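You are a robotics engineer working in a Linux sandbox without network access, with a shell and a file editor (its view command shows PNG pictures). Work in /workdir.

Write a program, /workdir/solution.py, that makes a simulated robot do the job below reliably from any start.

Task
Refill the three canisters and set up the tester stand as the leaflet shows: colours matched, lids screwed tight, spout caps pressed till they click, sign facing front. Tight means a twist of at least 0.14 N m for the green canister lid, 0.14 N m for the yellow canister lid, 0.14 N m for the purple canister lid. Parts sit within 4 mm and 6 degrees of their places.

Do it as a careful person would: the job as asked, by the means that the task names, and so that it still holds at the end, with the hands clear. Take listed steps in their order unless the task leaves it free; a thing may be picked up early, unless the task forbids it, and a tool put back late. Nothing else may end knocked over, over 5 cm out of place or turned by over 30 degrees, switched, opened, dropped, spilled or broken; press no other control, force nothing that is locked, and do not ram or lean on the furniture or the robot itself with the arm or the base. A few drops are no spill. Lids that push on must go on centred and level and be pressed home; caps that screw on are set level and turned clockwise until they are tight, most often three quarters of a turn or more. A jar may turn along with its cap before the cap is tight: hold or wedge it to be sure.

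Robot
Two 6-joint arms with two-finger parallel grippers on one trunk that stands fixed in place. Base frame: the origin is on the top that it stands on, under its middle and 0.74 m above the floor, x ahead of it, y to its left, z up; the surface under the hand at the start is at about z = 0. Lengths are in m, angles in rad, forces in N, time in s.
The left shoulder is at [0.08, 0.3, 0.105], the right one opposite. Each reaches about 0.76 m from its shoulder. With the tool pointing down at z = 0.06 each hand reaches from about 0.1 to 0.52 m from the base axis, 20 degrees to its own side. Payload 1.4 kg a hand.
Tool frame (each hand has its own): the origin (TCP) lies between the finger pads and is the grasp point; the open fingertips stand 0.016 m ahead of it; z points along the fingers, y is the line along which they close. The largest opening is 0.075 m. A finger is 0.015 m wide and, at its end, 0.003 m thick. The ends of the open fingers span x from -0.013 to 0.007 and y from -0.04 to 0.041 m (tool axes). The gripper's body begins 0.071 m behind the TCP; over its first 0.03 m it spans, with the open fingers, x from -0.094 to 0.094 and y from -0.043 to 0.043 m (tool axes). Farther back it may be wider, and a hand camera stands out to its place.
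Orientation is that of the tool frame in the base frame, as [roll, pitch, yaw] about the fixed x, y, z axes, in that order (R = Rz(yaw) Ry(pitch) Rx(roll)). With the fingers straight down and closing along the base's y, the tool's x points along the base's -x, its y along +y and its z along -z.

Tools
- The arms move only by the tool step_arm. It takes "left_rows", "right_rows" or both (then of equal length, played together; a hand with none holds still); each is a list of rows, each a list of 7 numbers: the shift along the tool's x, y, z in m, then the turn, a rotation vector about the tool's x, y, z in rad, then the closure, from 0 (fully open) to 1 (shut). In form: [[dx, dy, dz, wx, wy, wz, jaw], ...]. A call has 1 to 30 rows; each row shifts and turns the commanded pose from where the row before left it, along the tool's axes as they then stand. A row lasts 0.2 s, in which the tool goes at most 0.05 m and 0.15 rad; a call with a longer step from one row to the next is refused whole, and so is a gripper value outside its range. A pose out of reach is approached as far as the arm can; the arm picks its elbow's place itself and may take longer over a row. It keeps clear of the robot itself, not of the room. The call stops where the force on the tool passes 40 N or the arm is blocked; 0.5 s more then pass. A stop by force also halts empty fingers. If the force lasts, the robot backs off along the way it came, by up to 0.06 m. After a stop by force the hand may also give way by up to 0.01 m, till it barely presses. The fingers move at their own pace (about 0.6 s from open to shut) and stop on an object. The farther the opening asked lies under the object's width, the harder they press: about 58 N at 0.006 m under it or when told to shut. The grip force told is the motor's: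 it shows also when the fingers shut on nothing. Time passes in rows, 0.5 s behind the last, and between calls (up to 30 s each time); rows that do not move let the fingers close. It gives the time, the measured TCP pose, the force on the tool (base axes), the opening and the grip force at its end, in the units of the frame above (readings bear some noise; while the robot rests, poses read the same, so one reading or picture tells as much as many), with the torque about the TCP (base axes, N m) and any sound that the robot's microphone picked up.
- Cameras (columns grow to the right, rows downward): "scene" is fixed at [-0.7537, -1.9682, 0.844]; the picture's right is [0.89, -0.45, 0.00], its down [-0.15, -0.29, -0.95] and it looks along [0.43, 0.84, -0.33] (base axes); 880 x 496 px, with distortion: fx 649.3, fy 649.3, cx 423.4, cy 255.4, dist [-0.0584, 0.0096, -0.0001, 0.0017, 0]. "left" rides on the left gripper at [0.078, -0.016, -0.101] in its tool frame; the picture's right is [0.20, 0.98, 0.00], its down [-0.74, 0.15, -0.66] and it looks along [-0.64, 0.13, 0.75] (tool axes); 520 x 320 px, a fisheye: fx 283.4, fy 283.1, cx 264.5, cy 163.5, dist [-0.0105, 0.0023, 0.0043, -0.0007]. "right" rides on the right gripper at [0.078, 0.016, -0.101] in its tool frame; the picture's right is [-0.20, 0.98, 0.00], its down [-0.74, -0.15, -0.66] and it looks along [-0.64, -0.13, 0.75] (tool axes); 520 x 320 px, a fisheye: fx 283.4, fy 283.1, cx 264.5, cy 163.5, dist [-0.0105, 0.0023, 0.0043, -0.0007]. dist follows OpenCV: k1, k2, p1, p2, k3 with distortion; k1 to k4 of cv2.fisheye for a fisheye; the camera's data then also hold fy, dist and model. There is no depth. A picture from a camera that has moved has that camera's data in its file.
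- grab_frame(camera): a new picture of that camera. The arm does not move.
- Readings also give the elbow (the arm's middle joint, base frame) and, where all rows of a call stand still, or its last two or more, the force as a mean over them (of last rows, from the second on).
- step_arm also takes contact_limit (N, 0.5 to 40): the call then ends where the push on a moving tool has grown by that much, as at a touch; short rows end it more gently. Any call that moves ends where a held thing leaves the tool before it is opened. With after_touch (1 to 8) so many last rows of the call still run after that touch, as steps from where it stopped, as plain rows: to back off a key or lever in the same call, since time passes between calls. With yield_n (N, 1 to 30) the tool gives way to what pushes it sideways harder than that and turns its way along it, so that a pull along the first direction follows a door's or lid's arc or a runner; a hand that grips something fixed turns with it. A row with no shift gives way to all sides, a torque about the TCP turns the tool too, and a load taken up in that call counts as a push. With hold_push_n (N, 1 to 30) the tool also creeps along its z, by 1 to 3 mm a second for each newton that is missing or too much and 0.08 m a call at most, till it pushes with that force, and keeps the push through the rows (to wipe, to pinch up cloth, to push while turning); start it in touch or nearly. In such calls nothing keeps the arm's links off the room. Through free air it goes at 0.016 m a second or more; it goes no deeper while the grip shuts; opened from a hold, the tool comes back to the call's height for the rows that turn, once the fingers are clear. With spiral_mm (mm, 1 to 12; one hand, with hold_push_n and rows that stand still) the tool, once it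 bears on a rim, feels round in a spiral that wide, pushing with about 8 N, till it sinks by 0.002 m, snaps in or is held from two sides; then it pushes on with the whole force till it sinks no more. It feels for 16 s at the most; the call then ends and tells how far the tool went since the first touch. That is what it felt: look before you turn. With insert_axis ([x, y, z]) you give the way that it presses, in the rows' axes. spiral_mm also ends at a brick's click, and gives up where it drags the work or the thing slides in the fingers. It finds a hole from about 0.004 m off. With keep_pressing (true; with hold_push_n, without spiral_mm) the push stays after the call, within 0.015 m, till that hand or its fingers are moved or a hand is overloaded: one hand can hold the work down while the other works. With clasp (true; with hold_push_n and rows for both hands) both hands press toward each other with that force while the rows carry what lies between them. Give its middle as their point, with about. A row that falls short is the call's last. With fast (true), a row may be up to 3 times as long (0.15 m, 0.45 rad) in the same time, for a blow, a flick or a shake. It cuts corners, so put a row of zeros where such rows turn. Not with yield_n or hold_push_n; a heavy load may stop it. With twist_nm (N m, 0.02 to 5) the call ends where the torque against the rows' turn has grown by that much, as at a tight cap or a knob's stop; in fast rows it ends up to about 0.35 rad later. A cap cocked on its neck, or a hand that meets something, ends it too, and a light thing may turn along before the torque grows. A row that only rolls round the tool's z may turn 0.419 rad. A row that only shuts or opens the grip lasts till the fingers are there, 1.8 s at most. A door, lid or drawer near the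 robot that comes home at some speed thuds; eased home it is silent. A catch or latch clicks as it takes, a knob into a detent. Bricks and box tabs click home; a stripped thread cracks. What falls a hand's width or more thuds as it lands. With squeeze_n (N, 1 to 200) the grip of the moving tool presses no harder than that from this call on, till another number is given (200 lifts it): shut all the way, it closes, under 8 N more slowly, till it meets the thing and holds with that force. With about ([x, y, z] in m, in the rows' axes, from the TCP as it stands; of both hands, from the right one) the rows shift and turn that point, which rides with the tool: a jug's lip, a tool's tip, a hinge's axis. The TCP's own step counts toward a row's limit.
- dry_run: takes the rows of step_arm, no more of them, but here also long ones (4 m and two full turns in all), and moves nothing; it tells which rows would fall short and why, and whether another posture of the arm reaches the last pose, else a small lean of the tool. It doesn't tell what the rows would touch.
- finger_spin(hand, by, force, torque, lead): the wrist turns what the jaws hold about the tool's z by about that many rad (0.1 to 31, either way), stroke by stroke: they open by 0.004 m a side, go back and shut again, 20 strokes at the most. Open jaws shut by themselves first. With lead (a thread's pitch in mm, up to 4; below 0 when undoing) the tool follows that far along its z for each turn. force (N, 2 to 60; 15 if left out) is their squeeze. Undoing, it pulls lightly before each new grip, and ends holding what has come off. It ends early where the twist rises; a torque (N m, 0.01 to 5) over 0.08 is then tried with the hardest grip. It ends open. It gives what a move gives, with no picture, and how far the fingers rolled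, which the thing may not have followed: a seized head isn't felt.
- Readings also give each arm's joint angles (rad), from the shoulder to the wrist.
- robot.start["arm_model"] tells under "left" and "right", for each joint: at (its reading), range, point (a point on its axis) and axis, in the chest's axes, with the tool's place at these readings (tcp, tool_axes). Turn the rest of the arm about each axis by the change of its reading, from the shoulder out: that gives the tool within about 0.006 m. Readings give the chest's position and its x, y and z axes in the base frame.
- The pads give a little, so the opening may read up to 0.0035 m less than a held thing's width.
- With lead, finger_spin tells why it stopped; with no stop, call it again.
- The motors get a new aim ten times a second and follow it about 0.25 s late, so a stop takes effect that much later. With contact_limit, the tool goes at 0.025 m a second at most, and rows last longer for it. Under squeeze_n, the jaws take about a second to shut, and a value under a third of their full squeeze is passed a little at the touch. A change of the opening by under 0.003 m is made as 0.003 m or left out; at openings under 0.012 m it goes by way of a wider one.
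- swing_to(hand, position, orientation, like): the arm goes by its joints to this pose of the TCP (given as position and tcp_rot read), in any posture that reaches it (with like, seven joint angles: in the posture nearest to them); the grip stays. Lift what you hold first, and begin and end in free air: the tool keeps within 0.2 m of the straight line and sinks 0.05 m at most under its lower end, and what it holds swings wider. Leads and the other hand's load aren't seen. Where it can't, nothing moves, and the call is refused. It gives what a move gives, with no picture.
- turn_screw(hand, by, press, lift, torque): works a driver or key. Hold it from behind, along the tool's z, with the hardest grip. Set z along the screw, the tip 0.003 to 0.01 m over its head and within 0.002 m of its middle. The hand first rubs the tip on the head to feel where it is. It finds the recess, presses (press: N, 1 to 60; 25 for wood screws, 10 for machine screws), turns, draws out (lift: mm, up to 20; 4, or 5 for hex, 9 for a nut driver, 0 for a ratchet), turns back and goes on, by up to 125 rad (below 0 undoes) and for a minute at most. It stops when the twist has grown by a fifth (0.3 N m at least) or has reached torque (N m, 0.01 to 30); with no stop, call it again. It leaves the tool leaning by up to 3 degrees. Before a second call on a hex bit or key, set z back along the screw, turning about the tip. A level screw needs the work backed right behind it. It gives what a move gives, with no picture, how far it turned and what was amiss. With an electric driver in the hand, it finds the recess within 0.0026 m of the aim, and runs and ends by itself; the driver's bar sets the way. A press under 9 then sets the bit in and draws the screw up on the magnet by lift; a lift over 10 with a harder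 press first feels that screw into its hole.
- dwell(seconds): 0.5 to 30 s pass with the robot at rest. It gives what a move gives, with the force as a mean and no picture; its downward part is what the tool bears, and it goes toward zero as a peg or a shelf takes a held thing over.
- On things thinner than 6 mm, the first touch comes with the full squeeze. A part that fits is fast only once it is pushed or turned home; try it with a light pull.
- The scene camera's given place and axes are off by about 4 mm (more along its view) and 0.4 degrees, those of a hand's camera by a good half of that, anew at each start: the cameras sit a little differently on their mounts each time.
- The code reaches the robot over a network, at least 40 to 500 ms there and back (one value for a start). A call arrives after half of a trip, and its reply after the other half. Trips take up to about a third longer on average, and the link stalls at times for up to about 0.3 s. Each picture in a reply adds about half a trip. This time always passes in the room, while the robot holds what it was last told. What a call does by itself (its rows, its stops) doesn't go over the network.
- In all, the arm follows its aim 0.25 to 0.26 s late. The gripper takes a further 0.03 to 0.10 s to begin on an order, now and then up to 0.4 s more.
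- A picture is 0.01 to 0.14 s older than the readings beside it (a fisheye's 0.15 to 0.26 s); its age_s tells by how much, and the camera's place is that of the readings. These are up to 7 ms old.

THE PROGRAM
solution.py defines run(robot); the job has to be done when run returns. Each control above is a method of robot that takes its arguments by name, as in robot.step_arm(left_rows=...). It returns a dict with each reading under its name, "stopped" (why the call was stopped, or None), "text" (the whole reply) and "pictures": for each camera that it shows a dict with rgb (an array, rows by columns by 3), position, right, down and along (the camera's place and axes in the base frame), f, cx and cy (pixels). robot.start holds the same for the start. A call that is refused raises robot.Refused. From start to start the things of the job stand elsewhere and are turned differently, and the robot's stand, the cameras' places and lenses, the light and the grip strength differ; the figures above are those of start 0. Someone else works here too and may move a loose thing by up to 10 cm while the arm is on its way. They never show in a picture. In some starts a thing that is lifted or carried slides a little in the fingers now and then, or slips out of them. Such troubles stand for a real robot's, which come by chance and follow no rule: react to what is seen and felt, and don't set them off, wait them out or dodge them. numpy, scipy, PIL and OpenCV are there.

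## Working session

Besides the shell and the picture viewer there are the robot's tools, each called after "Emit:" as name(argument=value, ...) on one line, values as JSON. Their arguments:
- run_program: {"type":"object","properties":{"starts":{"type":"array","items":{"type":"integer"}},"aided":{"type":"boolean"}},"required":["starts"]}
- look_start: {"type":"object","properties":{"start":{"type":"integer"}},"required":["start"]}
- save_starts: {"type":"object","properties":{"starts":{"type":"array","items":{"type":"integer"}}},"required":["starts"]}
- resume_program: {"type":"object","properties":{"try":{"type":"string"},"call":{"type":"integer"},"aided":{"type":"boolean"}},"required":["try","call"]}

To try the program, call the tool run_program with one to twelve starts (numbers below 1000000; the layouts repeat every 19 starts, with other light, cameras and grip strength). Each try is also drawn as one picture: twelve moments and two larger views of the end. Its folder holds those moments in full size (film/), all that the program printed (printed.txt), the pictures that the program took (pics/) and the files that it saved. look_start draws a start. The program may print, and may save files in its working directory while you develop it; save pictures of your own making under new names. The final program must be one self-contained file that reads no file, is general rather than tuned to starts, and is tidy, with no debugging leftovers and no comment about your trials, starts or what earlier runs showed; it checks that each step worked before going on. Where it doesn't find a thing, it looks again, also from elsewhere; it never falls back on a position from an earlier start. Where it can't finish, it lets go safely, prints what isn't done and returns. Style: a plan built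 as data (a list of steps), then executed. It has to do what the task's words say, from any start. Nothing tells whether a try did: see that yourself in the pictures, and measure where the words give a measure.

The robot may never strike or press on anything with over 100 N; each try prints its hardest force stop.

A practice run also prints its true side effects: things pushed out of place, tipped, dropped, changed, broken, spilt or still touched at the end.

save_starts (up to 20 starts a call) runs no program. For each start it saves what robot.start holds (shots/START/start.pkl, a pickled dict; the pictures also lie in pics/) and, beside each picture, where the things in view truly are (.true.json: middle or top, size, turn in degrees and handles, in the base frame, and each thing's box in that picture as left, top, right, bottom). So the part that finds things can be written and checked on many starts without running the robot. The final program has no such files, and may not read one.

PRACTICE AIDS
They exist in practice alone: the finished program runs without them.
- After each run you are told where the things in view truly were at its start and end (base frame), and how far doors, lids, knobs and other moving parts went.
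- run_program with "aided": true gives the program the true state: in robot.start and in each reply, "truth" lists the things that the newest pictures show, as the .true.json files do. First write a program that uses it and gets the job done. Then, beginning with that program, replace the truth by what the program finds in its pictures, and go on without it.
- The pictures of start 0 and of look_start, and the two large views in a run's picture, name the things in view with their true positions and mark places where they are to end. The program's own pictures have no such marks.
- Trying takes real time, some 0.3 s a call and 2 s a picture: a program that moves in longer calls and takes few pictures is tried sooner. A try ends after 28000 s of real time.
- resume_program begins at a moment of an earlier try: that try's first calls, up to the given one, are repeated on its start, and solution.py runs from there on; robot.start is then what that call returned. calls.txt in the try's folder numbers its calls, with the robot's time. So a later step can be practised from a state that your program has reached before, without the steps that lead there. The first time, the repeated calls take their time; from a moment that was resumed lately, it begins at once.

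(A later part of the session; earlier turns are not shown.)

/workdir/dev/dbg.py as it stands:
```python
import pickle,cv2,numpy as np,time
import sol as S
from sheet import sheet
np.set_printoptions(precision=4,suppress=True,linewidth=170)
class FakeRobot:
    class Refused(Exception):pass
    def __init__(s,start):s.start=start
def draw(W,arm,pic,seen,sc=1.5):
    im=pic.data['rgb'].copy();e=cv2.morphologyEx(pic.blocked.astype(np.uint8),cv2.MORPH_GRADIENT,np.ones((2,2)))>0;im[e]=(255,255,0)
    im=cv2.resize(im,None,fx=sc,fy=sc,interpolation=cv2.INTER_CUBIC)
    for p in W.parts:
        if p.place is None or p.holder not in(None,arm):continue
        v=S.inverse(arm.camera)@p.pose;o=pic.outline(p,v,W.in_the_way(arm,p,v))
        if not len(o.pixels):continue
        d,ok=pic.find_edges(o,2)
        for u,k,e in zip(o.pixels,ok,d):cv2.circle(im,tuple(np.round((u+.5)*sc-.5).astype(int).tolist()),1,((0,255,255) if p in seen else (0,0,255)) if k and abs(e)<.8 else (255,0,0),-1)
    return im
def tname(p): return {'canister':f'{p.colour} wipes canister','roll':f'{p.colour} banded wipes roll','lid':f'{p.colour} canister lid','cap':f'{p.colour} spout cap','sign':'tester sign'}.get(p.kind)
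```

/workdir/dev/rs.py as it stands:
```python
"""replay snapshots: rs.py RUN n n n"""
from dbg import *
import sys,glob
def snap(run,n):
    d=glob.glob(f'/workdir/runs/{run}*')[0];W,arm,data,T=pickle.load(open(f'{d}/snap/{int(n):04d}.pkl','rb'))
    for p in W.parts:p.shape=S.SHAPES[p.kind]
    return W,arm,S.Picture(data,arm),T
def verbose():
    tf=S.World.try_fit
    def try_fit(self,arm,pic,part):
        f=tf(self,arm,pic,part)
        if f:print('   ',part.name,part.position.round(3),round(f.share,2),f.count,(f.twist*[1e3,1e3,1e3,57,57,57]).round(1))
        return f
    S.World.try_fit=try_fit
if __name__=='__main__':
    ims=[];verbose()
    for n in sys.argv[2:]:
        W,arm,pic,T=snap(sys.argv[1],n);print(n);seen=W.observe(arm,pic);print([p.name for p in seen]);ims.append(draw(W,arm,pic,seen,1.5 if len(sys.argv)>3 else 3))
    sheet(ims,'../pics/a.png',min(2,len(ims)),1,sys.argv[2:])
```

```bash
cd /workdir/dev; cat src/4_plan.py
```

```text
# ---------------------------------------------------------------- where the arms can go

# How a part is held: the pads' height over its base, the gap to come with and the squeeze.
Grip = namedtuple("Grip", "height gap squeeze")
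GRIPS = {"canister": Grip(0.075, 0.075, 18), "roll": Grip(0.075, 0.072, 14), "lid": Grip(0.0095, 0.075, 20),
         "cap": Grip(0.0105, 0.055, 14), "sign": Grip(0.044, 0.03, 25)}
# A way to take or leave a part: the tool's pose there, and how far above that it hovers first.
Reach = namedtuple("Reach", "cost arm tool hover")
LEANS = np.radians([0, 10, -10, 20, -20, 30, -30, 38])
HEADINGS = np.radians(np.arange(-180, 180, 15))
TUCKED = np.array([0, -0.45, 1.35, 1.1, np.pi / 2, 0])
POLE = Tube(0, 0, 0.05, 0, 0.8)
NO_WAY, RELAY_COST = 1000.0, 6.0
HOVER, OPENING = 0.015, 0.014


def hover_over(part):
    """How far above its grip the hand passes over a part."""
    return part.shape.height + 0.035 - GRIPS[part.kind].height


def grips_on(part, place, lean):
    """Tool poses with this lean that hold the part when it is at this place."""
    point = apply(place, UP * GRIPS[part.kind].height)
    headings = HEADINGS
    if part.kind == "sign":
        headings = np.arctan2(place[1, 1], place[0, 1]) + np.array([0, np.pi])
    return [pose(point, tool_axes(heading, lean)) @ pose(-PAD) for heading in headings]


class Planner:
    """Chooses grips and routes that keep clear of all that is known."""

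    def __init__(self, world):
        self.world = world

    def room(self, balls):
        """The distances from the bench, the left wall, the leaflet's side of the bench and the pole."""
        bare = self.world.votes > 0
        ys = GRID[0, :, 1]
        wall = max(ys[bare.sum(0) > 15].max(initial=0) - 0.03, 0.42)
        depth = bare[GRID[:, 0, 0] >= LEAFLET_X].sum(0)
        front = LEAFLET_X + CELL * np.maximum(minimum_filter1d(depth, 5) - 1.5, 0)
        x, y, z, radius = balls.T
        ahead = np.minimum(np.interp(y, ys, front) + LEAFLET_SLOPE * z, 0.73) - x
        ahead = np.where(x < 0.7, np.maximum(ahead, z - 0.28), ahead)
        return [(distance - radius).min() for distance in (z, wall - y, ahead, distance_to(POLE, balls[:, :3]))]

    def clearances(self, arm, postures, gap, load=None, ignore=()):
        """How near the arm comes to each thing in these postures. `load` is a part and its place in the hand."""
        hand = arm.hand_balls(gap)
        if load:
            points = apply(load[1], np.vstack([surface_points(solid) for solid in load[0].shape.solids]))
            hand = np.vstack([hand, np.c_[points, np.zeros(len(points))]])
        balls, own = [], []
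        for joints in postures:
            near, far = arm.link_balls(joints)
            moved = np.c_[apply(arm.true_tool(joints), hand[:, :3]), hand[:, 3]]
            own.append(gap_between(moved, near))
            balls += [moved, far, near[2:]]
        balls = np.vstack(balls)
        result = self.room(balls) + [min(own)]
        for part in self.world.known():
            if part not in ignore and not part.holder:
                local = apply(inverse(part.pose), balls[:, :3])
                result += [(distance_to(solid, local) - balls[:, 3]).min() for solid in part.shape.solids]
        for other in self.world.arms:
            if other is not arm and other not in ignore:
                result.append(gap_between(balls, other.body_balls()) - 0.015)
        return np.array(result)

    def route(self, arm, goal):
        """Joint waypoints to the goal, by way of postures that are tucked up as far as is needed."""
        start, load = arm.joints, arm.load and (arm.load, arm.load.place)
        at_ends = self.clearances(arm, [start, goal], arm.gap, load)
        needed = np.minimum(at_ends - 0.003 - 0.1 * np.abs(at_ends), 0.025)
        for first, second in sorted(itertools.product((0, 0.15, 0.35, 0.65, 1), repeat=2), key=sum):
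            path = joint_path([start, tucked(start, first), tucked(goal, second), goal])
            if (self.clearances(arm, path, arm.gap, load) >= needed).all():
                return path[1:]
        raise Trouble(f"no clear route for the {arm.side} arm")

    def best_reach(self, arm, tools, hover, gap, load=None, ignore=()):
        """The tool pose, of these, that is easiest on the joints and has most room."""
        options, ignore = [], [*ignore, *self.world.arms]
        for tool in tools:
            postures = [arm.solve(shifted(tool, UP * share * hover), 0.06) for share in (0, 1)]
            if postures[0] is not None and postures[1] is not None:
                options.append((max(arm.strain(joints) for joints in postures), postures, tool))
        best = Reach(NO_WAY, arm, None, hover)
        for strain, (low, high), tool in sorted(options, key=lambda option: option[0]):
            if strain >= best.cost:
                break
            room = np.minimum(self.clearances(arm, [low, (low + high) / 2], gap, ignore=ignore),
                              self.clearances(arm, [high], gap, load, ignore))
            cost = strain + 3 * (np.clip(1 - room[1:] / 0.02, 0, None) ** 2).sum()
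            if room.min() > 0 and cost < best.cost:
                best = Reach(cost, arm, tool, hover)
        return best

    def to_take(self, arm, part, place, lean):
        return self.best_reach(arm, grips_on(part, place, lean), hover_over(part), GRIPS[part.kind].gap, ignore=[part])

    def to_leave(self, arm, part, held, seat):
        """How to bring a part that is held so to its seat."""
        yaws = [0] if part.kind == "sign" else HEADINGS
        tools = [seat.release() @ pose(axes=turn(UP * yaw)) @ inverse(held) for yaw in yaws]
        hover = seat.mouth + HOVER - seat.released
        return self.best_reach(arm, tools, hover, part.shape.width + OPENING, (part, held), [part])

    def transfer(self, part, place, seat, arms):
        """The cheapest way for one arm to take the part at that place, counting the way to leave it."""
        best = Reach(NO_WAY, None, None, 0)
        for lean, arm in itertools.product(LEANS, arms):
            cost = abs(lean) * (1.5 if part.shape.height > 0.05 else 4)
            if cost < best.cost:
                take = self.to_take(arm, part, place, lean)
                if cost + take.cost < best.cost:
                    cost += take.cost + self.to_leave(arm, part, inverse(take.tool) @ place, seat).cost
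                    best = min(best, take._replace(cost=cost), key=lambda reach: reach.cost)
        return best

    def free_spots(self, part):
        """Seats on bare bench between the arms, the roomiest first."""
        room = cv2.distanceTransform(binary_closing(self.world.votes > 0).astype(np.uint8), cv2.DIST_L2, 5) * CELL
        for other in self.world.known():
            if other is not part:
                local = apply(inverse(other.pose), GRID + UP * 0.01)
                room = np.min([room] + [distance_to(solid, local) for solid in other.shape.solids], axis=0)
        merit = np.minimum(room, 0.1) - 0.15 * np.linalg.norm(GRID - [0.28, 0, 0], axis=2) - (room < 0.055)
        spots = []
        while len(spots) < 6 and merit.max() > -0.5:
            spot = GRID[np.unravel_index(merit.argmax(), merit.shape)]
            merit[np.linalg.norm(GRID - spot, axis=2) < 0.07] = -1
            spots.append(Seat(None, pose(spot), 0, 0))
        return spots

    def first_leg(self, part, seat):
        """How to take the part, and where to: its seat, or a spot where the other arm takes over."""
        arms = self.world.arms
        direct = self.transfer(part, part.pose, seat, arms)
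        best = direct.cost, direct, seat
        if direct.cost > RELAY_COST and part.kind != "sign":
            for spot in self.free_spots(part):
                second = self.transfer(part, spot.pose(), seat, arms)
                if second.cost < min(best[0], direct.cost - 2):
                    first = self.transfer(part, part.pose, spot, arms)
                    best = min(best, (max(first.cost, second.cost) + 2, first, spot), key=lambda leg: leg[0])
                if best[0] < RELAY_COST:
                    break
        if best[0] >= NO_WAY:
            raise Trouble(f"no way to bring the {part.name} to its place")
        return best[1:]

    def stroke(self, lid):
        """The arm and the tool poses that turn the lid farthest clockwise in one grip, and at which of them to come down."""
        options = []
        ignore = [part for part in self.world.parts if part.colour == lid.colour and part.kind != "cap"] + self.world.arms
        for lean, arm in itertools.product(LEANS[[0, 1, 3]], self.world.arms):
            run, entries = [], []
            for tool in 2 * grips_on(lid, pose(lid.position), lean)[::-1]:
                joints = arm.solve(tool, 0.06)
                if joints is None or self.clearances(arm, [joints], OPEN_GAP, ignore=ignore).min() < 0.004:
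                    run, entries = [], []
                    continue
                if arm.solve(shifted(tool, UP * hover_over(lid)), 0.04) is not None:
                    entries = entries + [len(run)]
                run = run + [tool]
                if entries and len(run) > 6:
                    options.append((len(run) - 15 * lean, arm, run, entries[0]))
        if not options:
            raise Trouble(f"no room to turn the {lid.name}")
        return max(options, key=lambda option: option[0])[1:]


class Seat(namedtuple("Seat", "support place mouth released")):
    """Where a part is to rest on its support. Its base meets the mouth and is released so far above that."""

    def pose(self, above=0.0):
        return (self.support.pose @ self.place if self.support else self.place) @ pose(UP * above)

    def release(self):
        return self.pose(self.released)

    def height(self, part):
        return (inverse(self.pose()) @ part.pose)[2, 3]


def gap_between(first, second):
    return (cdist(first[:, :3], second[:, :3]) - first[:, 3:] - second[:, 3]).min()


def tucked(joints, share):
    return joints + share * (TUCKED - joints) * [0, 1, 1, 1, 1, 0]


def joint_path(corners):
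    path = [corners[0]]
    for corner in corners[1:]:
        count = int(np.ceil(length((corner - path[-1]) * [1.3, 1.3, 1.2, 0.8, 0.7, 0.7]) / 0.1))
        path += list(np.linspace(path[-1], corner, count + 1)[1:])
    return path
```

```bash
cd /workdir/dev; cat src/5_job.py harness.py ex.py; cat tplan.py tsign.py
```

```text
# ---------------------------------------------------------------- the skills

# Postures to look from, but for the first joint: to the robot's middle, straight ahead, outwards and round the arm's foot.
INWARD, AHEAD = [-0.3, 1.45, 1.4, 1.2, 1.9], [-0.1, 1.55, 1.45, 1.57, 0]
OUTWARD, NEAR = [-0.3, 1.45, 1.4, 1.95, -1.9], [-0.6, 1.7, 1.45, 1.95, 1.3]
SURVEY = [[heading, *rest] for rest, headings in ((INWARD, (0.55, 0, -0.8)), (NEAR, (-1.0, 0.2)), (AHEAD, (0.6, 0, -0.6)),
                                                  (OUTWARD, (-0.4, 0.8))) for heading in headings]
SEARCH = [[heading, *rest] for rest in (AHEAD, INWARD, OUTWARD, NEAR) for heading in np.arange(-1.2, 1.3, 0.4)]
CLEAR_SIGHT = np.array([0, -0.3, 0.95])
TRIES = 4
HARDEST_GRIP = 58
STROKE_PRESSES = (10, 35, 35, 35, 35, 38, 38)
TIGHT_TWIST = 0.22


class Job:
    def __init__(self, robot):
        self.link = Link(robot)
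        self.arms = [Arm(self.link, side) for side in ("left", "right")]
        self.world = World(self.arms)
        self.planner = Planner(self.world)

    def photograph(self, arm):
        return Picture(self.link.call("grab_frame", camera=arm.side)["pictures"][arm.side], arm)

    def look(self, arm):
        return self.world.observe(arm, self.photograph(arm))

    def park(self, arm):
        goal = TUCKED + [-0.1, 0, 0, 0, 0, 0]
        if length(arm.joints - goal) > 0.2:
            arm.travel(self.planner.route(arm, goal))

    def go(self, arm, joints):
        """Bring an arm to a posture, with the other one parked if it is anywhere near."""
        other = next(each for each in self.arms if each is not arm)
        if abs(other.tool[1, 3] - arm.true_tool(joints)[1, 3]) < 0.4:
            self.park(other)
        arm.travel(self.planner.route(arm, joints))

    def view_from(self, arm, joints):
        """Look from a posture. Returns what was seen, or None if there is not known to be room for it."""
        if self.planner.clearances(arm, [np.array(joints)], arm.gap, ignore=self.arms).min() < 0.015:
            return None
        self.go(arm, np.array(joints))
        return self.look(arm)

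    def survey(self):
        for arm in self.arms:
            arm.travel(joint_path([arm.joints, arm.joints - [0, 0.25, 0, 0, 0, 0]])[1:])
        for arm in self.arms:
            views = SURVEY
            for _ in range(2):
                views = [view for view in views if self.view_from(arm, view) is None]
            self.park(arm)
        for part in self.world.parts:
            self.find(part)

    def find(self, part):
        """Unless it is known where the part is, look from view after view, first towards where it was lost."""
        def remoteness(view):
            sight = apply(inverse(view[0].true_tool(np.array(view[1])) @ view[0].mount), part.lost_at * [1, 1, 0])
            return length(sight / length(sight) - CLEAR_SIGHT) + length(sight)

        views = list(itertools.product(self.arms, SEARCH))
        while part.place is None:
            if not views:
                raise Trouble(f"the {part.name} is nowhere to be seen")
            views.sort(key=remoteness)
            self.view_from(*views.pop(0))

    def approach(self, part, reach):
        """Bring the open fingers round the part, looking on the way down."""
        arm, planned = reach.arm, part.position
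        relative = inverse(pose(planned) if part.kind != "sign" else part.pose) @ reach.tool
        arm.jaw = 1 - GRIPS[part.kind].gap / OPEN_GAP
        self.go(arm, arm.solve(shifted(reach.tool, UP * reach.hover), -0.1))
        for above in (reach.hover, 0):
            if part not in self.look(arm) and not part.support:
                self.world.forget(part)
            if part.place is None or length(part.position - planned) > 0.02:
                raise Trouble(f"the {part.name} is not where it was")
            tool = (pose(part.position) if part.kind != "sign" else part.pose) @ relative
            if above:
                arm.move([shifted(tool, UP * above * 0.6), shifted(tool, UP * 0.003)])
            arm.steer(tool, 0.0025)

    def grip(self, arm, part, squeeze):
        arm.set_gap(0, squeeze_n=squeeze)
        if not arm.grips(part):
            raise Trouble(f"the fingers missed the {part.name}")

    def take(self, part, reach):
        arm, grip = reach.arm, GRIPS[part.kind]
        self.approach(part, reach)
        self.grip(arm, part, grip.squeeze)
        held = inverse(arm.tool) @ part.pose
        middle = apply(held, UP * grip.height)
        square = np.cross(held[:3, 2], held[:3, 2] * [1, 0, 1])
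        self.world.put(part, shifted(turned(held, square, middle), -middle * [0, 1, 0]), IN_HAND, holder=arm)
        arm.load = part
        arm.move([shifted(arm.tool, UP * reach.hover)])
        self.check_load(arm)

    def check_load(self, arm):
        """See that the part is still in the fingers, and where."""
        if not arm.grips(arm.load):
            raise Trouble(f"the {arm.load.name} has slipped")
        picture = self.photograph(arm)
        if arm.load not in self.world.observe(arm, picture):
            self.world.refit_load(arm, picture)

    def insert(self, arm, part, seat, yaw):
        """Line the held part up over the seat's mouth by sight and lower it till it touches."""
        for _ in range(TRIES):
            if seat.height(part) > seat.mouth - 0.002 or not seat.mouth:
                for above in (0.007, 0.004):
                    self.check_load(arm)
                    arm.steer(seat.pose(seat.mouth + above) @ yaw @ inverse(part.place), 0.001)
            arm.move([seat.pose(seat.released - 0.003) @ yaw @ inverse(part.place)], contact_limit=10)
            self.look(arm)
            if seat.height(part) < seat.released + 0.003:
                return
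        raise Trouble(f"the {part.name} does not go into its place")

    def let_go(self, arm, part, seat):
        self.world.put(part, seat.pose() if seat.released else part.pose, SET_DOWN, support=seat.support)
        arm.load = None
        arm.set_gap(part.shape.width + OPENING)
        self.look(arm)
        arm.move([shifted(arm.tool, UP * hover_over(part))])
        self.look(arm)

    def seat_of(self, part):
        world = self.world
        if part.kind == "canister":
            return Seat(world.stand, pose([0, RING_Y[part.colour], PLATE_Z]), RING_Z - PLATE_Z, 0)
        if part.kind == "sign":
            return Seat(world.stand, pose([SLOT_X, 0, PLATE_Z]), RAIL_Z - PLATE_Z, 0)
        if part.kind == "cap":
            return Seat(world.part("lid", part.colour), pose(UP * 0.0167), 0.0063, 0)
        if part.kind == "roll":
            return Seat(world.part("canister", part.colour), pose(UP * 0.004), 0.096, 0.036)
        return Seat(world.part("canister", part.colour), pose(UP * 0.0915), 0.0085, 0)

    def put_down(self, part, seats):
        """Leave the held part at the first of these seats that its arm reaches."""
        arm = part.holder
        for seat in seats:
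            reach = self.planner.to_leave(arm, part, part.place, seat)
            if reach.tool is not None:
                yaw = inverse(seat.release()) @ reach.tool @ part.place
                self.go(arm, arm.solve(shifted(reach.tool, UP * reach.hover), -0.1))
                self.insert(arm, part, seat, yaw)
                return self.let_go(arm, part, seat)
        raise Trouble(f"there is nowhere to put the {part.name}")

    def place(self, part):
        """Bring a part to its seat, by way of the bench if one grip will not do."""
        for _ in range(TRIES):
            seat = self.seat_of(part)
            if not part.holder:
                self.find(part)
                reach, seat = self.planner.first_leg(part, seat)
                self.take(part, reach)
            self.put_down(part, [seat] + self.planner.free_spots(part))
            if part.support:
                return
        raise Trouble(f"the {part.name} does not get to its place")

    def screw(self, lid):
        """Turn the lid stroke by stroke. Pressing on it keeps the canister from turning along."""
        arm, tools, entry = self.planner.stroke(lid)
        relative = [pose(-lid.position) @ tool for tool in tools]

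        def around(indices):
            return [pose(lid.position) @ relative[i] for i in indices]

        self.approach(lid, Reach(0, arm, tools[entry], hover_over(lid)))
        at, last = entry, len(tools) - 1
        for force in STROKE_PRESSES:
            arm.press(around(range(at, -1, -1)), 0)
            self.look(arm)
            arm.steer(*around([0]), 0.002)
            self.grip(arm, lid, HARDEST_GRIP)
            arm.press(around([0]), force)
            twists = []
            for at in range(2 - last % 2, last + 1, 2):
                arm.press(around([at - 1, at]), force)
                twists.append(arm.read("wrist_torque")[2])
            arm.press(around([last]), 0)
            arm.set_gap(OPEN_GAP)
            self.world.doubt(lid, SET_DOWN)
            self.look(arm)
            if np.mean(twists[-4:]) > TIGHT_TWIST:
                arm.press(around(range(last, entry - 1, -1)), 0)
                arm.move([shifted(arm.tool, UP * hover_over(lid))])
                self.look(arm)
                return
        raise Trouble(f"the {lid.name} does not get tight")

    def recover(self):
        """After a mishap, give up what is no longer held and raise the hands."""
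        for arm in self.arms:
            if arm.load and not arm.grips(arm.load):
                self.world.forget(arm.load)
                arm.load = None
            arm.aim = arm.chain(arm.joints)[0]
            if not arm.load and arm.jaw == 1:
                arm.set_gap(OPEN_GAP)
            for rise in (0.06, 0.04, 0.02):
                if arm.tool[2, 3] < 0.17 and arm.solve(shifted(arm.tool, UP * rise), 0) is not None:
                    arm.move([shifted(arm.tool, UP * rise)])
                    break

    def attempt(self, action, *arguments):
        """Carry out an action, trying again after each mishap. Returns the last mishap if it never works."""
        for count in range(TRIES):
            try:
                if count:
                    self.recover()
                action(self, *arguments)
                return None
            except Trouble as trouble:
                mishap = str(trouble)
                print(mishap)
        return mishap
import sys,os,pickle,time,traceback,shutil,glob,inspect
from dbg import *
S.Link.__getstate__=lambda s:{**s.__dict__,'robot':None,'reading':{k:v for k,v in s.reading.items() if k!='pictures'}}
KLOG=[];N=[0];LOG=[];TRUTH={}
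def caller():
    return '/'.join(f.function for f in inspect.stack()[2:9][::-1] if f.filename.endswith('sol.py') and f.function not in('call','play','wrap'))[-22:]
_call=S.Link.call
def call(self,name,**kw):
    N[0]+=1
    r=_call(self,name,**kw)
    if 'truth' in r: TRUTH.clear();TRUTH.update({t['name']:t for t in r['truth']})
    LOG.append((N[0],name,kw,{k:v for k,v in r.items() if k!='pictures'},None))
    if name!='grab_frame':
        for a in JOB[0].arms:
            if kw.get('hand')==a.side or a.side+'_rows' in kw or name=='dwell':
                if not r['stopped']: KLOG.append((N[0],a.side,a.joints,a.solve(a.base_error()@a.aim@S.twist_pose(a.errors[S.TOOL]),-1),a.errors.copy(),a.read('contact_force'),a.read('wrist_torque'),a.chain(a.joints)))
                o={k:(np.round(v,3).tolist() if isinstance(v,list) else v) for k,v in kw.items() if not k.endswith('_rows') and k!='hand'}
                extra=' '.join(l for l in r['text'].split('\n') if not l.startswith(('left_','right_','chest','time','left joints','right joints')))
                print(f"#{N[0]} {caller()} {name if name!='step_arm' else len(kw[a.side+'_rows'])} {o or ''} {a.side[0]} p{np.round(a.tool[:3,3]*1e3,1)} F{np.round(a.read('contact_force'),0)} M{a.read('wrist_torque')} g{a.gap*1e3:.1f}/{a.read('grip_force')} {extra[:260]}".replace('  ',' '))
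    return r
S.Link.call=call
_obs=S.World.observe;FOCUS=[None];JOB=[None]
def observe(self,arm,pic):
    os.makedirs('snap',exist_ok=True);pickle.dump((self,arm,pic.data,dict(TRUTH)),open(f'snap/{N[0]:04d}.pkl','wb'))
    c0=arm.camera;seen=_obs(self,arm,pic);D=S.inverse(c0)@arm.camera
    os.makedirs('ov',exist_ok=True);cv2.imwrite(f'ov/{N[0]:04d}.jpg',draw(self,arm,pic,seen,1.5)[...,::-1])
    f=FOCUS[0];msg=''
    if f is not None and f.place is not None:
        seat=JOB[0].seat_of(f)
        def rel(P):
            R=S.inverse(seat.pose())@P;return f"{np.round(R[:3,3]*1e3,1)} tilt{np.degrees(R[:2,2]).round(1)}"
        if seat.support.place is not None and S.length(seat.pose()[:2,3]-f.position[:2])<.03: msg+=' seat'+rel(f.pose)
        if f.holder: msg+=f" held{np.round(S.apply(f.place,S.UP*S.GRIPS[f.kind].height)*1e3,1)}"
        t=TRUTH.get(tname(f))
        if t: msg+=f" true{t['centre']} tilt{t['tilt']}"
    print(f"#{N[0]} look {arm.side[0]} d{S.length(D[:3,3])*1e3:.1f}/{np.degrees(S.length(S.turn_vector(D[:3,:3]))):.2f} [{' '.join((p.colour or ' ')[0]+p.kind[:3] for p in seen)}]{msg}".replace('  ',' '))
    return seen
S.World.observe=observe
_rf=S.World.refit
def refit(self,arm,pic,part,places,spread):
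    a=part.place;r=_rf(self,arm,pic,part,places,spread)
    if r and a is not None:
        D=part.place@S.inverse(a);print('   REFIT',part.name,'shift',((S.apply(D,S.PAD)-S.PAD if part.holder else part.place[:3,3]-a[:3,3])*1e3).round(1),'turn',np.degrees(S.turn_vector(D[:3,:3])).round(1))
        os.makedirs('ov',exist_ok=True);cv2.imwrite(f'ov/{N[0]:04d}.jpg',draw(self,arm,pic,[part],1.5)[...,::-1])
    else: print('   REFIT',part.name,r)
    return r
S.World.refit=refit
def save(job):
    pickle.dump((job,N[0]),open(f'ck{N[0]:04d}.pkl','wb'))
def load(robot,fn):
    job,N[0]=pickle.load(open(fn,'rb'));job.link.robot=robot;job.planner=S.Planner(job.world)
    for p in job.world.parts:p.shape=S.SHAPES[p.kind]
    job.link.reading.update({k:v for k,v in robot.start.items() if k!='pictures'});JOB[0]=job;return job
def new(robot):
    JOB[0]=S.Job(robot);shutil.copy('/workdir/dev/sol.py','sol_used.py');return JOB[0]
_T=S.Trouble.__init__
TR=[]
def _ti(self,*a): Exception.__init__(self,*a);print('!! TROUBLE',*a);TR.append(f'{N[0]}:{a[0][-45:]}')
S.Trouble.__init__=_ti
def step(job,name,*args):
    save(job);print(f'== {name} {args} after call {N[0]}')
    FOCUS[0]=job.world.part(*args) if args else None
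    m=job.attempt(getattr(S.Job,name),*([FOCUS[0]] if args else []))
    if m: raise RuntimeError(m)
def guard(f):
    def run(robot):
        out=sys.stdout;sys.stdout=open('trace.txt','w',buffering=1)
        try: f(robot);msg='ok'
        except Exception: print(traceback.format_exc()[-700:]);msg=traceback.format_exc()[-80:]
        sys.stdout=out;pickle.dump(LOG,open('log.pkl','wb'));pickle.dump(KLOG,open('klog.pkl','wb'));print(msg,N[0],TR[:6])
    return run
from harness import *
import harness as H
K=np.array([80,80,80,10,10,10.])
def aimq(arm): return arm.solve(arm.base_error()@arm.aim@S.twist_pose(arm.errors[S.TOOL]),-1)+arm.errors[S.OFFSETS]+arm.errors[S.PLAY]
def wrench(arm,point):
    _,piv,ax=arm.chain(arm.joints+arm.errors[S.OFFSETS]);J=np.vstack([np.cross(ax,point-piv).T,ax.T])
    return np.linalg.solve(J.T,K*(aimq(arm)-arm.joints))
def pressing(arm,tool,point,w):
    q=arm.solve(tool,-.2);_,piv,ax=arm.chain(q+arm.errors[S.OFFSETS]);J=np.vstack([np.cross(ax,point-piv).T,ax.T])
    return arm.chain(q+J.T@np.array(w,float)/K)[0]
def tr(*names):
    return ' | '.join(f"{n[:1]+n.split()[-1][:3]} z{H.TRUTH[n]['centre'][2]} y{H.TRUTH[n]['yaw']} t{H.TRUTH[n]['tilt']}" for n in names if n in H.TRUTH)
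def peek(job,arm): job.link.call('grab_frame',camera=arm.side)
def stroke(P,arm,lid,lean):
    ok=[];T=S.grips_on(lid,lid.pose,lean)
    for tool in T:
        q=arm.solve(tool,0.08);ok.append(q)
    best=[];n=len(ok)
    for i in range(n):
        r=[]
        while len(r)<n and ok[(i-len(r))%n] is not None and (not r or abs(ok[(i-len(r))%n]-ok[r[-1]]).max()<1): r.append((i-len(r))%n)
        if len(r)>len(best):best=r
    return [T[i] for i in best]
from dbg import *
import lay,sys
SY={1:-.17,2:-.17,10:-.17,0:-.07,3:-.07,12:-.07,13:-.07,17:-.07,15:-.02,6:.08,16:.08,18:.13,7:.33}
def make(s):
    st=pickle.load(open(f'../shots/{s}/start.pkl','rb'));J=S.Job(FakeRobot(st));W=J.world;T=lay.truth(s);sy=SY.get(s,.03)
    W.stand.place=S.pose([.336,sy,0]);G=S.GRID
    lf=T.get('tester stand leaflet',{'centre':[.59,sy]})['centre']
    W.votes[:]=1;W.votes[(G[...,1]>sy+.6)|((G[...,0]>lf[0]-.097)&(abs(G[...,1]-lf[1])<.21))]=-1
    for p in W.parts[1:]:
        t=T.get(tname(p))
        if t is None:t={'centre':[.19,sy,0],'yaw':-90} if p.kind=='sign' else {'centre':[.16,sy-.42,0]}
        p.place=S.pose([*t['centre'][:2],.005 if p.kind=='sign' else 0],S.turn(S.UP*np.radians(t['yaw']+90)) if p.kind=='sign' else np.eye(3))
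    W.block.place=S.shifted(W.sign.place,-S.UP*.005)
    return J
def setq(J,a,q): J.link.reading[a.side+'_joint angles']=list(np.insert(q,2,0))
def hl(t): return '%4d/%3d'%(np.degrees(np.arctan2(t[0,1],t[1,1])*-1),np.degrees(np.arcsin(-t[2,0])))
if __name__=='__main__':
  for s in map(int,sys.argv[1:]):
    J=make(s);W=J.world;P=J.planner;print('layout',s);t0=time.time()
    for kind in('canister','roll','lid','cap','sign'):
      out=[]
      for c in (S.COLOURS if kind!='sign' else [None]):
        p=W.part(kind,c)
        try:
          while p.support is None:
            for a in J.arms:setq(J,a,S.TUCKED+[-.1,0,0,0,0,0])
            r,seat=P.first_leg(p,J.seat_of(p));a=r.arm;held=S.inverse(r.tool)@p.pose
            l=P.to_leave(a,p,held,seat);q=a.solve(S.shifted(r.tool,S.UP*r.hover));n1=len(P.route(a,q));setq(J,a,q)
            p.place,p.holder,a.load=held,a,p
            q=a.solve(S.shifted(l.tool,S.UP*l.hover));n2=len(P.route(a,q))
            p.place,p.holder,a.load,p.support=seat.pose(),None,None,seat.support
            out.append(f"{a.side[0]} {hl(r.tool)}>{hl(l.tool)[:4]} c{r.cost:.1f} {n1}/{n2}"+(' RELAY' if not seat.support else ''))
        except S.Trouble as e:
          out.append('FAIL '+str(e));seat=J.seat_of(p);p.place,p.holder,a.load,p.support=seat.pose(),None,None,seat.support
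      print('  ',kind[:4],' | '.join(out))
    print('   t',round(time.time()-t0,1))
from tplan import *
for s in range(19):
    J=make(s);W=J.world;P=J.planner
    for kind in('canister','roll','lid','cap'):
        for c in S.COLOURS:
            p=W.part(kind,c);seat=J.seat_of(p);p.place=S.shifted(seat.pose(),-S.UP*.005*(kind=='lid'));p.support=seat.support
    p=W.sign;seat=J.seat_of(p);o=[]
    for a in J.arms:
        for lean in S.LEANS:
            for t in S.grips_on(p,p.pose,lean):
                u=seat.pose()@S.inverse(p.pose)@t
                q=[a.solve(S.shifted(k,S.UP*h),.08) for k,h in((t,0),(t,.036),(u,0),(u,.06))]
                if all(k is not None for k in q):
                    cl=P.clearances(a,[q[2]],.011,ignore=[p]+J.arms);o.append((max(map(a.strain,q))+abs(lean)*4,f"{a.side[0]}{hl(u)} s{max(map(a.strain,q)):.1f} c{cl.min()*1e3:.0f}"))
    print(s,p.position[:2].round(2),round(W.stand.position[1],2),round(np.degrees(np.arctan2(p.pose[1,0],p.pose[0,0]))),*[k[1] for k in sorted(o)[:3]],sep=' | ')
```

View /workdir/start0/pics/000_scene.png

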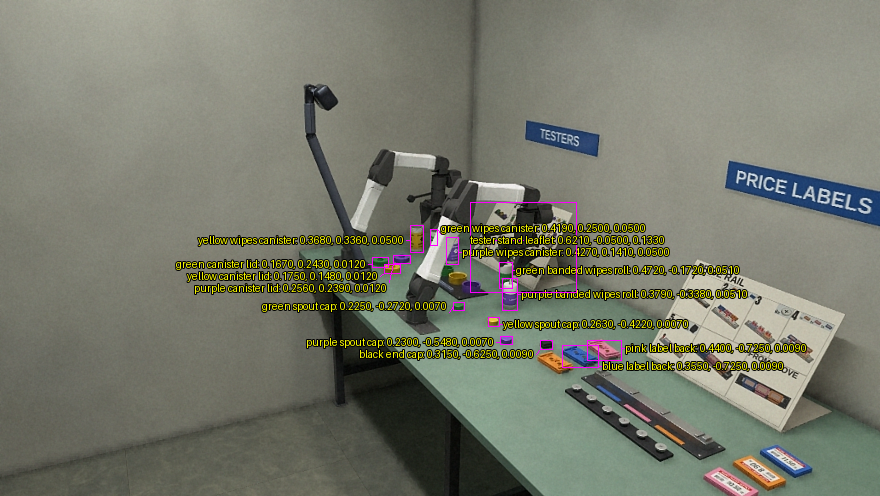

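```bash
cd /workdir/dev; cat dbg.py ov.py crop.py ck.py; cat /workdir/solution.py; ls ../runs; tail -60 ../runs/018_start5/trace.txt | cut -c1-200
```

```text
import pickle,cv2,numpy as np,time
import sol as S
from sheet import sheet
np.set_printoptions(precision=4,suppress=True,linewidth=170)
class FakeRobot:
    class Refused(Exception):pass
    def __init__(s,start):s.start=start
def draw(W,arm,pic,seen,sc=1.5):
    im=pic.data['rgb'].copy();e=cv2.morphologyEx(pic.blocked.astype(np.uint8),cv2.MORPH_GRADIENT,np.ones((2,2)))>0;im[e]=(255,255,0)
    im=cv2.resize(im,None,fx=sc,fy=sc,interpolation=cv2.INTER_CUBIC)
    for p in W.parts:
        if p.place is None or p.holder not in(None,arm):continue
        v=S.inverse(arm.camera)@p.pose;o=pic.outline(p,v,W.in_the_way(arm,p,v))
        if not len(o.pixels):continue
        d,ok=pic.find_edges(o,2)
        for u,k,e in zip(o.pixels,ok,d):cv2.circle(im,tuple(np.round((u+.5)*sc-.5).astype(int).tolist()),1,((0,255,255) if p in seen else (0,0,255)) if k and abs(e)<.8 else (255,0,0),-1)
    return im
def tname(p): return {'canister':f'{p.colour} wipes canister','roll':f'{p.colour} banded wipes roll','lid':f'{p.colour} canister lid','cap':f'{p.colour} spout cap','sign':'tester sign'}.get(p.kind)
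import sys,glob,cv2
from sheet import sheet
ims=[];lab=[]
for a in sys.argv[1:]:
    if '_' in a: d=f'/workdir/runs/{a}';continue
    ims.append(cv2.imread(f'{d}/ov/{int(a):04d}.jpg')[...,::-1].copy());lab.append(d[-9:]+' '+a)
sheet(ims,'/workdir/pics/a.png',2 if len(ims)<=4 else 3,1 if len(ims)<=4 else .667,lab)
from rs import *
# crop.py RUN kind colour half n...
run,kind,col,half=sys.argv[1:5];half=int(half);ims=[]
for n in sys.argv[5:]:
    W,arm,pic,T=snap(run,n);seen=W.observe(arm,pic);p=W.part(kind,None if col=='-' else col);sc=380/(2*half)
    c=pic.project(S.apply(S.inverse(arm.camera),S.apply(p.pose,S.UP*p.shape.height/2)));im=draw(W,arm,pic,seen,sc);im=np.pad(im,((400,400),(400,400),(0,0)))
    x,y=(c*sc+400).astype(int);ims.append(im[y-190:y+190,x-190:x+190])
sheet(ims,'/workdir/pics/a.png',4,1,sys.argv[5:])
from dbg import *
import glob
def ck(run,n=None):
    f=sorted(glob.glob(f'/workdir/runs/{run}/ck*.pkl'))[-1] if n is None else f'/workdir/runs/{run}/ck{n:04d}.pkl'
    J,N=pickle.load(open(f,'rb'));J.planner=S.Planner(J.world)
    for p in J.world.parts:p.shape=S.SHAPES[p.kind]
    return J
def votes(W,fn='/workdir/pics/a.png'):
    im=np.where(W.votes>0,200,np.where(W.votes<0,60,0)).astype(np.uint8);im=cv2.cvtColor(cv2.resize(im[::-1,::-1].copy(),None,fx=5,fy=5,interpolation=0),cv2.COLOR_GRAY2BGR)
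    for p in W.known():
        x,y=p.position[:2];cv2.circle(im,(int((1.095-y)*500),int((.715-x)*500)),int(p.shape.width*250) if p.kind!='stand' else 3,{'green':(0,160,0),'yellow':(0,200,255),'purple':(200,0,150)}.get(p.colour,(0,0,255)),-1)
    cv2.imwrite(fn,im)
import sys;sys.path.insert(0,'/workdir/dev')
from ex import *
@guard
def run(robot):
    job=load(robot,'/workdir/runs/017_start5/ck0403.pkl');W=job.world
    for c in S.COLOURS:
        cap=H.FOCUS[0]=W.part('cap',c);seat=job.seat_of(cap);save(job)
        reach,seat=job.planner.first_leg(cap,seat);arm=reach.arm;print(arm.side,seat.support and seat.support.name,np.degrees(S.lean_of(reach.tool)))
        job.take(cap,reach)
        if not seat.support:
            job.put_down(cap,[seat]);reach,seat=job.planner.first_leg(cap,job.seat_of(cap));arm=reach.arm;job.take(cap,reach)
        reach=job.planner.to_leave(arm,cap,cap.place,seat);yaw=S.inverse(seat.release())@reach.tool@cap.place
        job.go(arm,arm.solve(S.shifted(reach.tool,S.UP*reach.hover),-.1))
        for above in (0.009, 0.006):
            job.check_load(arm);arm.steer(seat.pose(seat.mouth + above) @ yaw @ S.inverse(cap.place), 0.001)
        job.check_load(arm);save(job)
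        for F in (0,4,8,12,16,20,25,30):
            arm.press([seat.pose(.003)@yaw@S.inverse(cap.place)],F);job.check_load(arm)
            if 'click' in job.link.sounds: job.link.sounds.clear();break
        arm.press([arm.tool],0)
        job.let_go(arm,cap,seat)
    save(job)
002_start1
003_start5
004_start5
005_start5
006_start5
006_start9
007_start5
008_start5
009_start5
010_start5
011_start5
012_start5
013_start5
014_start5
015_start5
016_start0
016_start10
016_start5
016_start7
017_start0
017_start10
017_start5
017_start7
018_start5
#428 put_down/let_go/move 1 l p[451.6 293.6 49.7] F[-1. 0. -1.] M[0.06, -0.04, 0.03] g46.0/0.0 
#429 look l d0.3/0.05 [gcap] true[0.457, 0.287, 0.007] tilt0
#430 ake/approach/go/travel 17 l p[446. 290.  50.7] F[-3. 0. -1.] M[0.0, -0.03, 0.02] g55.0/0.1 
#431 look l d1.0/0.18 [gcap] true[0.457, 0.287, 0.007] tilt0
#432 take/approach/move 2 l p[451.7 288.6 26.5] F[4. 0. 1.] M[-0.03, 0.06, 0.04] g55.0/0.0 
#433 ke/approach/steer/move 1 l p[448.8 289.  22.9] F[ 1. -1. 1.] M[0.01, 0.03, 0.01] g55.0/0.1 
#434 ke/approach/steer/move 1 l p[449. 287.7 21.6] F[0. 0. 2.] M[-0.02, 0.04, -0.02] g55.0/0.1 
#435 look l d0.6/0.15 [gcap] true[0.457, 0.287, 0.007] tilt0
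#436 ke/approach/steer/move 1 l p[448.5 287.8 22.4] F[-3. 0. 0.] M[0.05, -0.01, -0.04] g55.0/0.2 
#437 take/grip/set_gap 1 {'squeeze_n': 14} l p[448.7 288.  22.3] F[-1. 0. 2.] M[-0.02, -0.01, 0.02] g32.0/15.2 
#438 take/move 1 l p[447.6 287.2 52.4] F[-5. 0. -1.] M[-0.04, -0.06, 0.0] g32.0/15.2 
#439 look l d0.2/0.06 [gcap] held[-0.8 -0.1 10.4] true[0.455, 0.286, 0.037] tilt1
#440 go/travel 14 l p[333.6 125.9 155.2] F[-1. 1. 1.] M[-0.01, -0.01, -0.05] g32.0/15.2 
#441 look l d0.5/0.19 [ sta glid ylid gcap] seat[-2.  2.5 26.1] tilt[-0.5 -1.4] held[-0.6 -0.2 10.1] true[0.34, 0.127, 0.14] tilt1
#442 steer/move 1 l p[330. 126.3 145.8] F[-1. 2. 1.] M[-0.02, -0.01, -0.02] g32.0/14.6 
#443 steer/move 1 l p[330.6 125.6 142.3] F[-0. 2. 0.] M[0.0, 0.07, -0.03] g32.0/14.7 
#444 look l d0.5/0.04 [ sta glid ylid gcap] seat[-0.1 -1.7 12.8] tilt[0.2 0.9] held[-0.5 -0.2 9.9] true[0.335, 0.126, 0.127] tilt1
#445 steer/move 1 l p[334. 122.6 141.1] F[ 4. -2. 2.] M[-0.02, 0.04, -0.04] g32.0/14.9 
#446 steer/move 1 l p[331.9 123.7 138.6] F[ 4. -2. 1.] M[-0.01, 0.07, -0.03] g32.0/14.9 
#447 look l d0.4/0.13 [ sta glid ylid gcap] seat[ 1.1 -0.1 8.7] tilt[0.1 0.6] held[-0.5 -0.2 10. ] true[0.336, 0.124, 0.123] tilt1
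#448 press 1 l p[331.8 124.6 132.8] F[ 2. -1. 4.] M[0.03, -0.05, 0.03] g32.0/15.0 
#449 look l d1.0/0.14 [ sta glid ylid gcap] seat[ 1. -0.7 3.6] tilt[0. 0.6] held[-0.5 -0.2 9.9] true[0.336, 0.125, 0.118] tilt1
#450 press 1 l p[331. 124.9 132.3] F[1. 0. 4.] M[0.05, 0.02, -0.01] g32.0/15.7 
#451 look l d0.8/0.18 [ sta glid ylid gcap] seat[ 0.8 -0.5 3.4] tilt[0. 0.5] held[-0.5 -0.2 9.9] true[0.336, 0.125, 0.118] tilt1
#452 press 1 l p[331.7 124.2 132.2] F[ 1. -2. 10.] M[0.02, 0.02, 0.01] g32.0/15.2 
#453 look l d0.4/0.04 [ sta glid ylid gcap] seat[ 0.7 -0.3 3.1] tilt[0.1 0.3] held[-0.4 -0.2 9.8] true[0.336, 0.125, 0.117] tilt1
#454 press 1 l p[331.4 124.9 130.8] F[ 0. -1. 13.] M[0.04, 0.01, -0.02] g32.0/15.6 heard: snap
#455 look l d0.8/0.13 [ sta glid ylid gcap] seat[ 0.7 -0.4 2. ] tilt[0.1 0.3] held[-0.4 -0.2 9.8] true[0.336, 0.125, 0.116] tilt1
#456 press 1 l p[331.4 124.2 130.8] F[-1. -1. 14.] M[-0.01, 0.01, 0.01] g32.0/15.1 
#457 look l d0.5/0.09 [ sta glid ylid gcap] seat[ 0.8 -0.4 1.9] tilt[0.1 0.3] held[-0.4 -0.2 9.8] true[0.336, 0.125, 0.116] tilt1
#458 press 1 l p[331.1 124.6 130.2] F[-1. -2. 18.] M[-0.04, 0.03, 0.01] g32.0/15.2 
#459 look l d0.6/0.11 [ sta glid ylid gcap] seat[ 0.7 -0.6 1.4] tilt[0.3 0.4] held[-0.4 -0.2 9.7] true[0.336, 0.125, 0.116] tilt0
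#460 press 1 l p[331.6 124. 129.8] F[-0. -1. 22.] M[0.01, 0.05, 0.04] g32.0/14.8 
#461 look l d0.5/0.04 [ sta glid ylid gcap] seat[ 0.7 -0.4 1. ] tilt[0.3 0.4] held[-0.4 -0.2 9.7] true[0.337, 0.125, 0.116] tilt0
#462 press 1 l p[330.3 125.1 126.6] F[-1. -1. 26.] M[-0.09, -0.05, -0.01] g32.0/14.5 
#463 look l d0.7/0.13 [ sta glid gcap] seat[ 0. -1.2 -2. ] tilt[0.5 1. ] held[-0.4 -0.2 9.6] true[0.337, 0.125, 0.116] tilt0
#464 press 2 l p[330.2 121.6 133.7] F[ 2. -1. 6.] M[0.01, -0.04, -0.01] g32.0/14.5 
#465 let_go/set_gap 1 l p[330.9 123.8 132. ] F[ 1. -1. 1.] M[-0.01, 0.01, -0.03] g46.0/0.0 
#466 look l d2.6/0.52 [ sta glid ylid gcap] seat[3.2 0.1 6.8] tilt[-0.7 -0. ] true[0.336, 0.125, 0.117] tilt0
#467 let_go/move 1 l p[329.9 125.5 161.8] F[-3. 1. -3.] M[-0.04, -0.01, -0.01] g46.0/0.0 
#468 look l d1.3/0.10 [ sta glid ylid gcap] seat[ 2.5 -0.5 5.7] tilt[-0.8 -0.1] true[0.336, 0.125, 0.117] tilt0
left yellow lid 169.99999999999997
#469 ake/approach/go/travel 30 l p[326.1  7.3 185.7] F[-2. 4. -3.] M[-0.02, 0.02, -0.01] g55.0/0.0 
#470 ake/approach/go/travel 25 l p[ 296.8 -163.1  58.4] F[-3. 8. -1.] M[-0.05, 0.02, -0.01] g55.0/0.0 
#471 look l d2.8/0.55 [ sta plid ycap pcap] true[0.296, -0.166, 0.007] tilt0
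#472 take/approach/move 2 l p[ 296.9 -164.4  20.7] F[ 2. -4. 1.] M[0.02, 0.05, -0.02] g55.0/0.1 
#473 look l d1.1/0.17 [ sta ycap pcap] true[0.296, -0.166, 0.007] tilt0
#474 ke/approach/steer/move 1 l p[ 296.9 -165.  17.9] F[ 0. -2. 1.] M[0.02, 0.04, -0.03] g55.0/0.0 
#475 take/grip/set_gap 1 {'squeeze_n': 14} l p[ 295.9 -166.1  15.9] F[ 1. -4. 1.] M[0.04, 0.02, 0.02] g32.0/16.3 
#476 take/move 1 l p[ 295.3 -165.  54.2] F[-2. 8. -1.] M[-0.07, 0.07, -0.01] g32.0/16.1 
#477 look l d1.3/0.06 [ sta plid ycap pcap rsig] held[ 0.6 -0.1 4. ] true[0.296, -0.165, 0.047] tilt0
Traceback (most recent call last):
  File "/workdir/dev/harness.py", line 68, in run
    try: f(robot);msg='ok'
         ~^^^^^^^
  File "solution.py", line 12, in run
    reach=job.planner.to_leave(arm,cap,cap.place,seat);yaw=S.inverse(seat.release())@reach.tool@cap.place
                                                           ~~~~~~~~~~~~~~~~~~~~~~~~~^~~~~~~~~~~
ValueError: matmul: Input operand 1 does not have enough dimensions (has 0, gufunc core with signature (n?,k),(k,m?)->(n?,m?) requires 1)
```

```bash
cd /workdir/dev; cat rs.py; python crop.py 018_start5 lid green 70 441 447 466 468; ls ../runs/018_start5/ck*; grep -h -o "heard: [a-z, ]*" ../runs/*/trace.txt | sort | uniq -c
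```

```text
"""replay snapshots: rs.py RUN n n n"""
from dbg import *
import sys,glob
def snap(run,n):
    d=glob.glob(f'/workdir/runs/{run}*')[0];W,arm,data,T=pickle.load(open(f'{d}/snap/{int(n):04d}.pkl','rb'))
    for p in W.parts:p.shape=S.SHAPES[p.kind]
    return W,arm,S.Picture(data,arm),T
def verbose():
    tf=S.World.try_fit
    def try_fit(self,arm,pic,part):
        f=tf(self,arm,pic,part)
        if f:print('   ',part.name,part.position.round(3),round(f.share,2),f.count,(f.twist*[1e3,1e3,1e3,57,57,57]).round(1))
        return f
    S.World.try_fit=try_fit
if __name__=='__main__':
    ims=[];verbose()
    for n in sys.argv[2:]:
        W,arm,pic,T=snap(sys.argv[1],n);print(n);seen=W.observe(arm,pic);print([p.name for p in seen]);ims.append(draw(W,arm,pic,seen,1.5 if len(sys.argv)>3 else 3))
    sheet(ims,'../pics/a.png',min(2,len(ims)),1,sys.argv[2:])
../runs/018_start5/ck0403.pkl
../runs/018_start5/ck0447.pkl
../runs/018_start5/ck0468.pkl
      1 heard: snap
```

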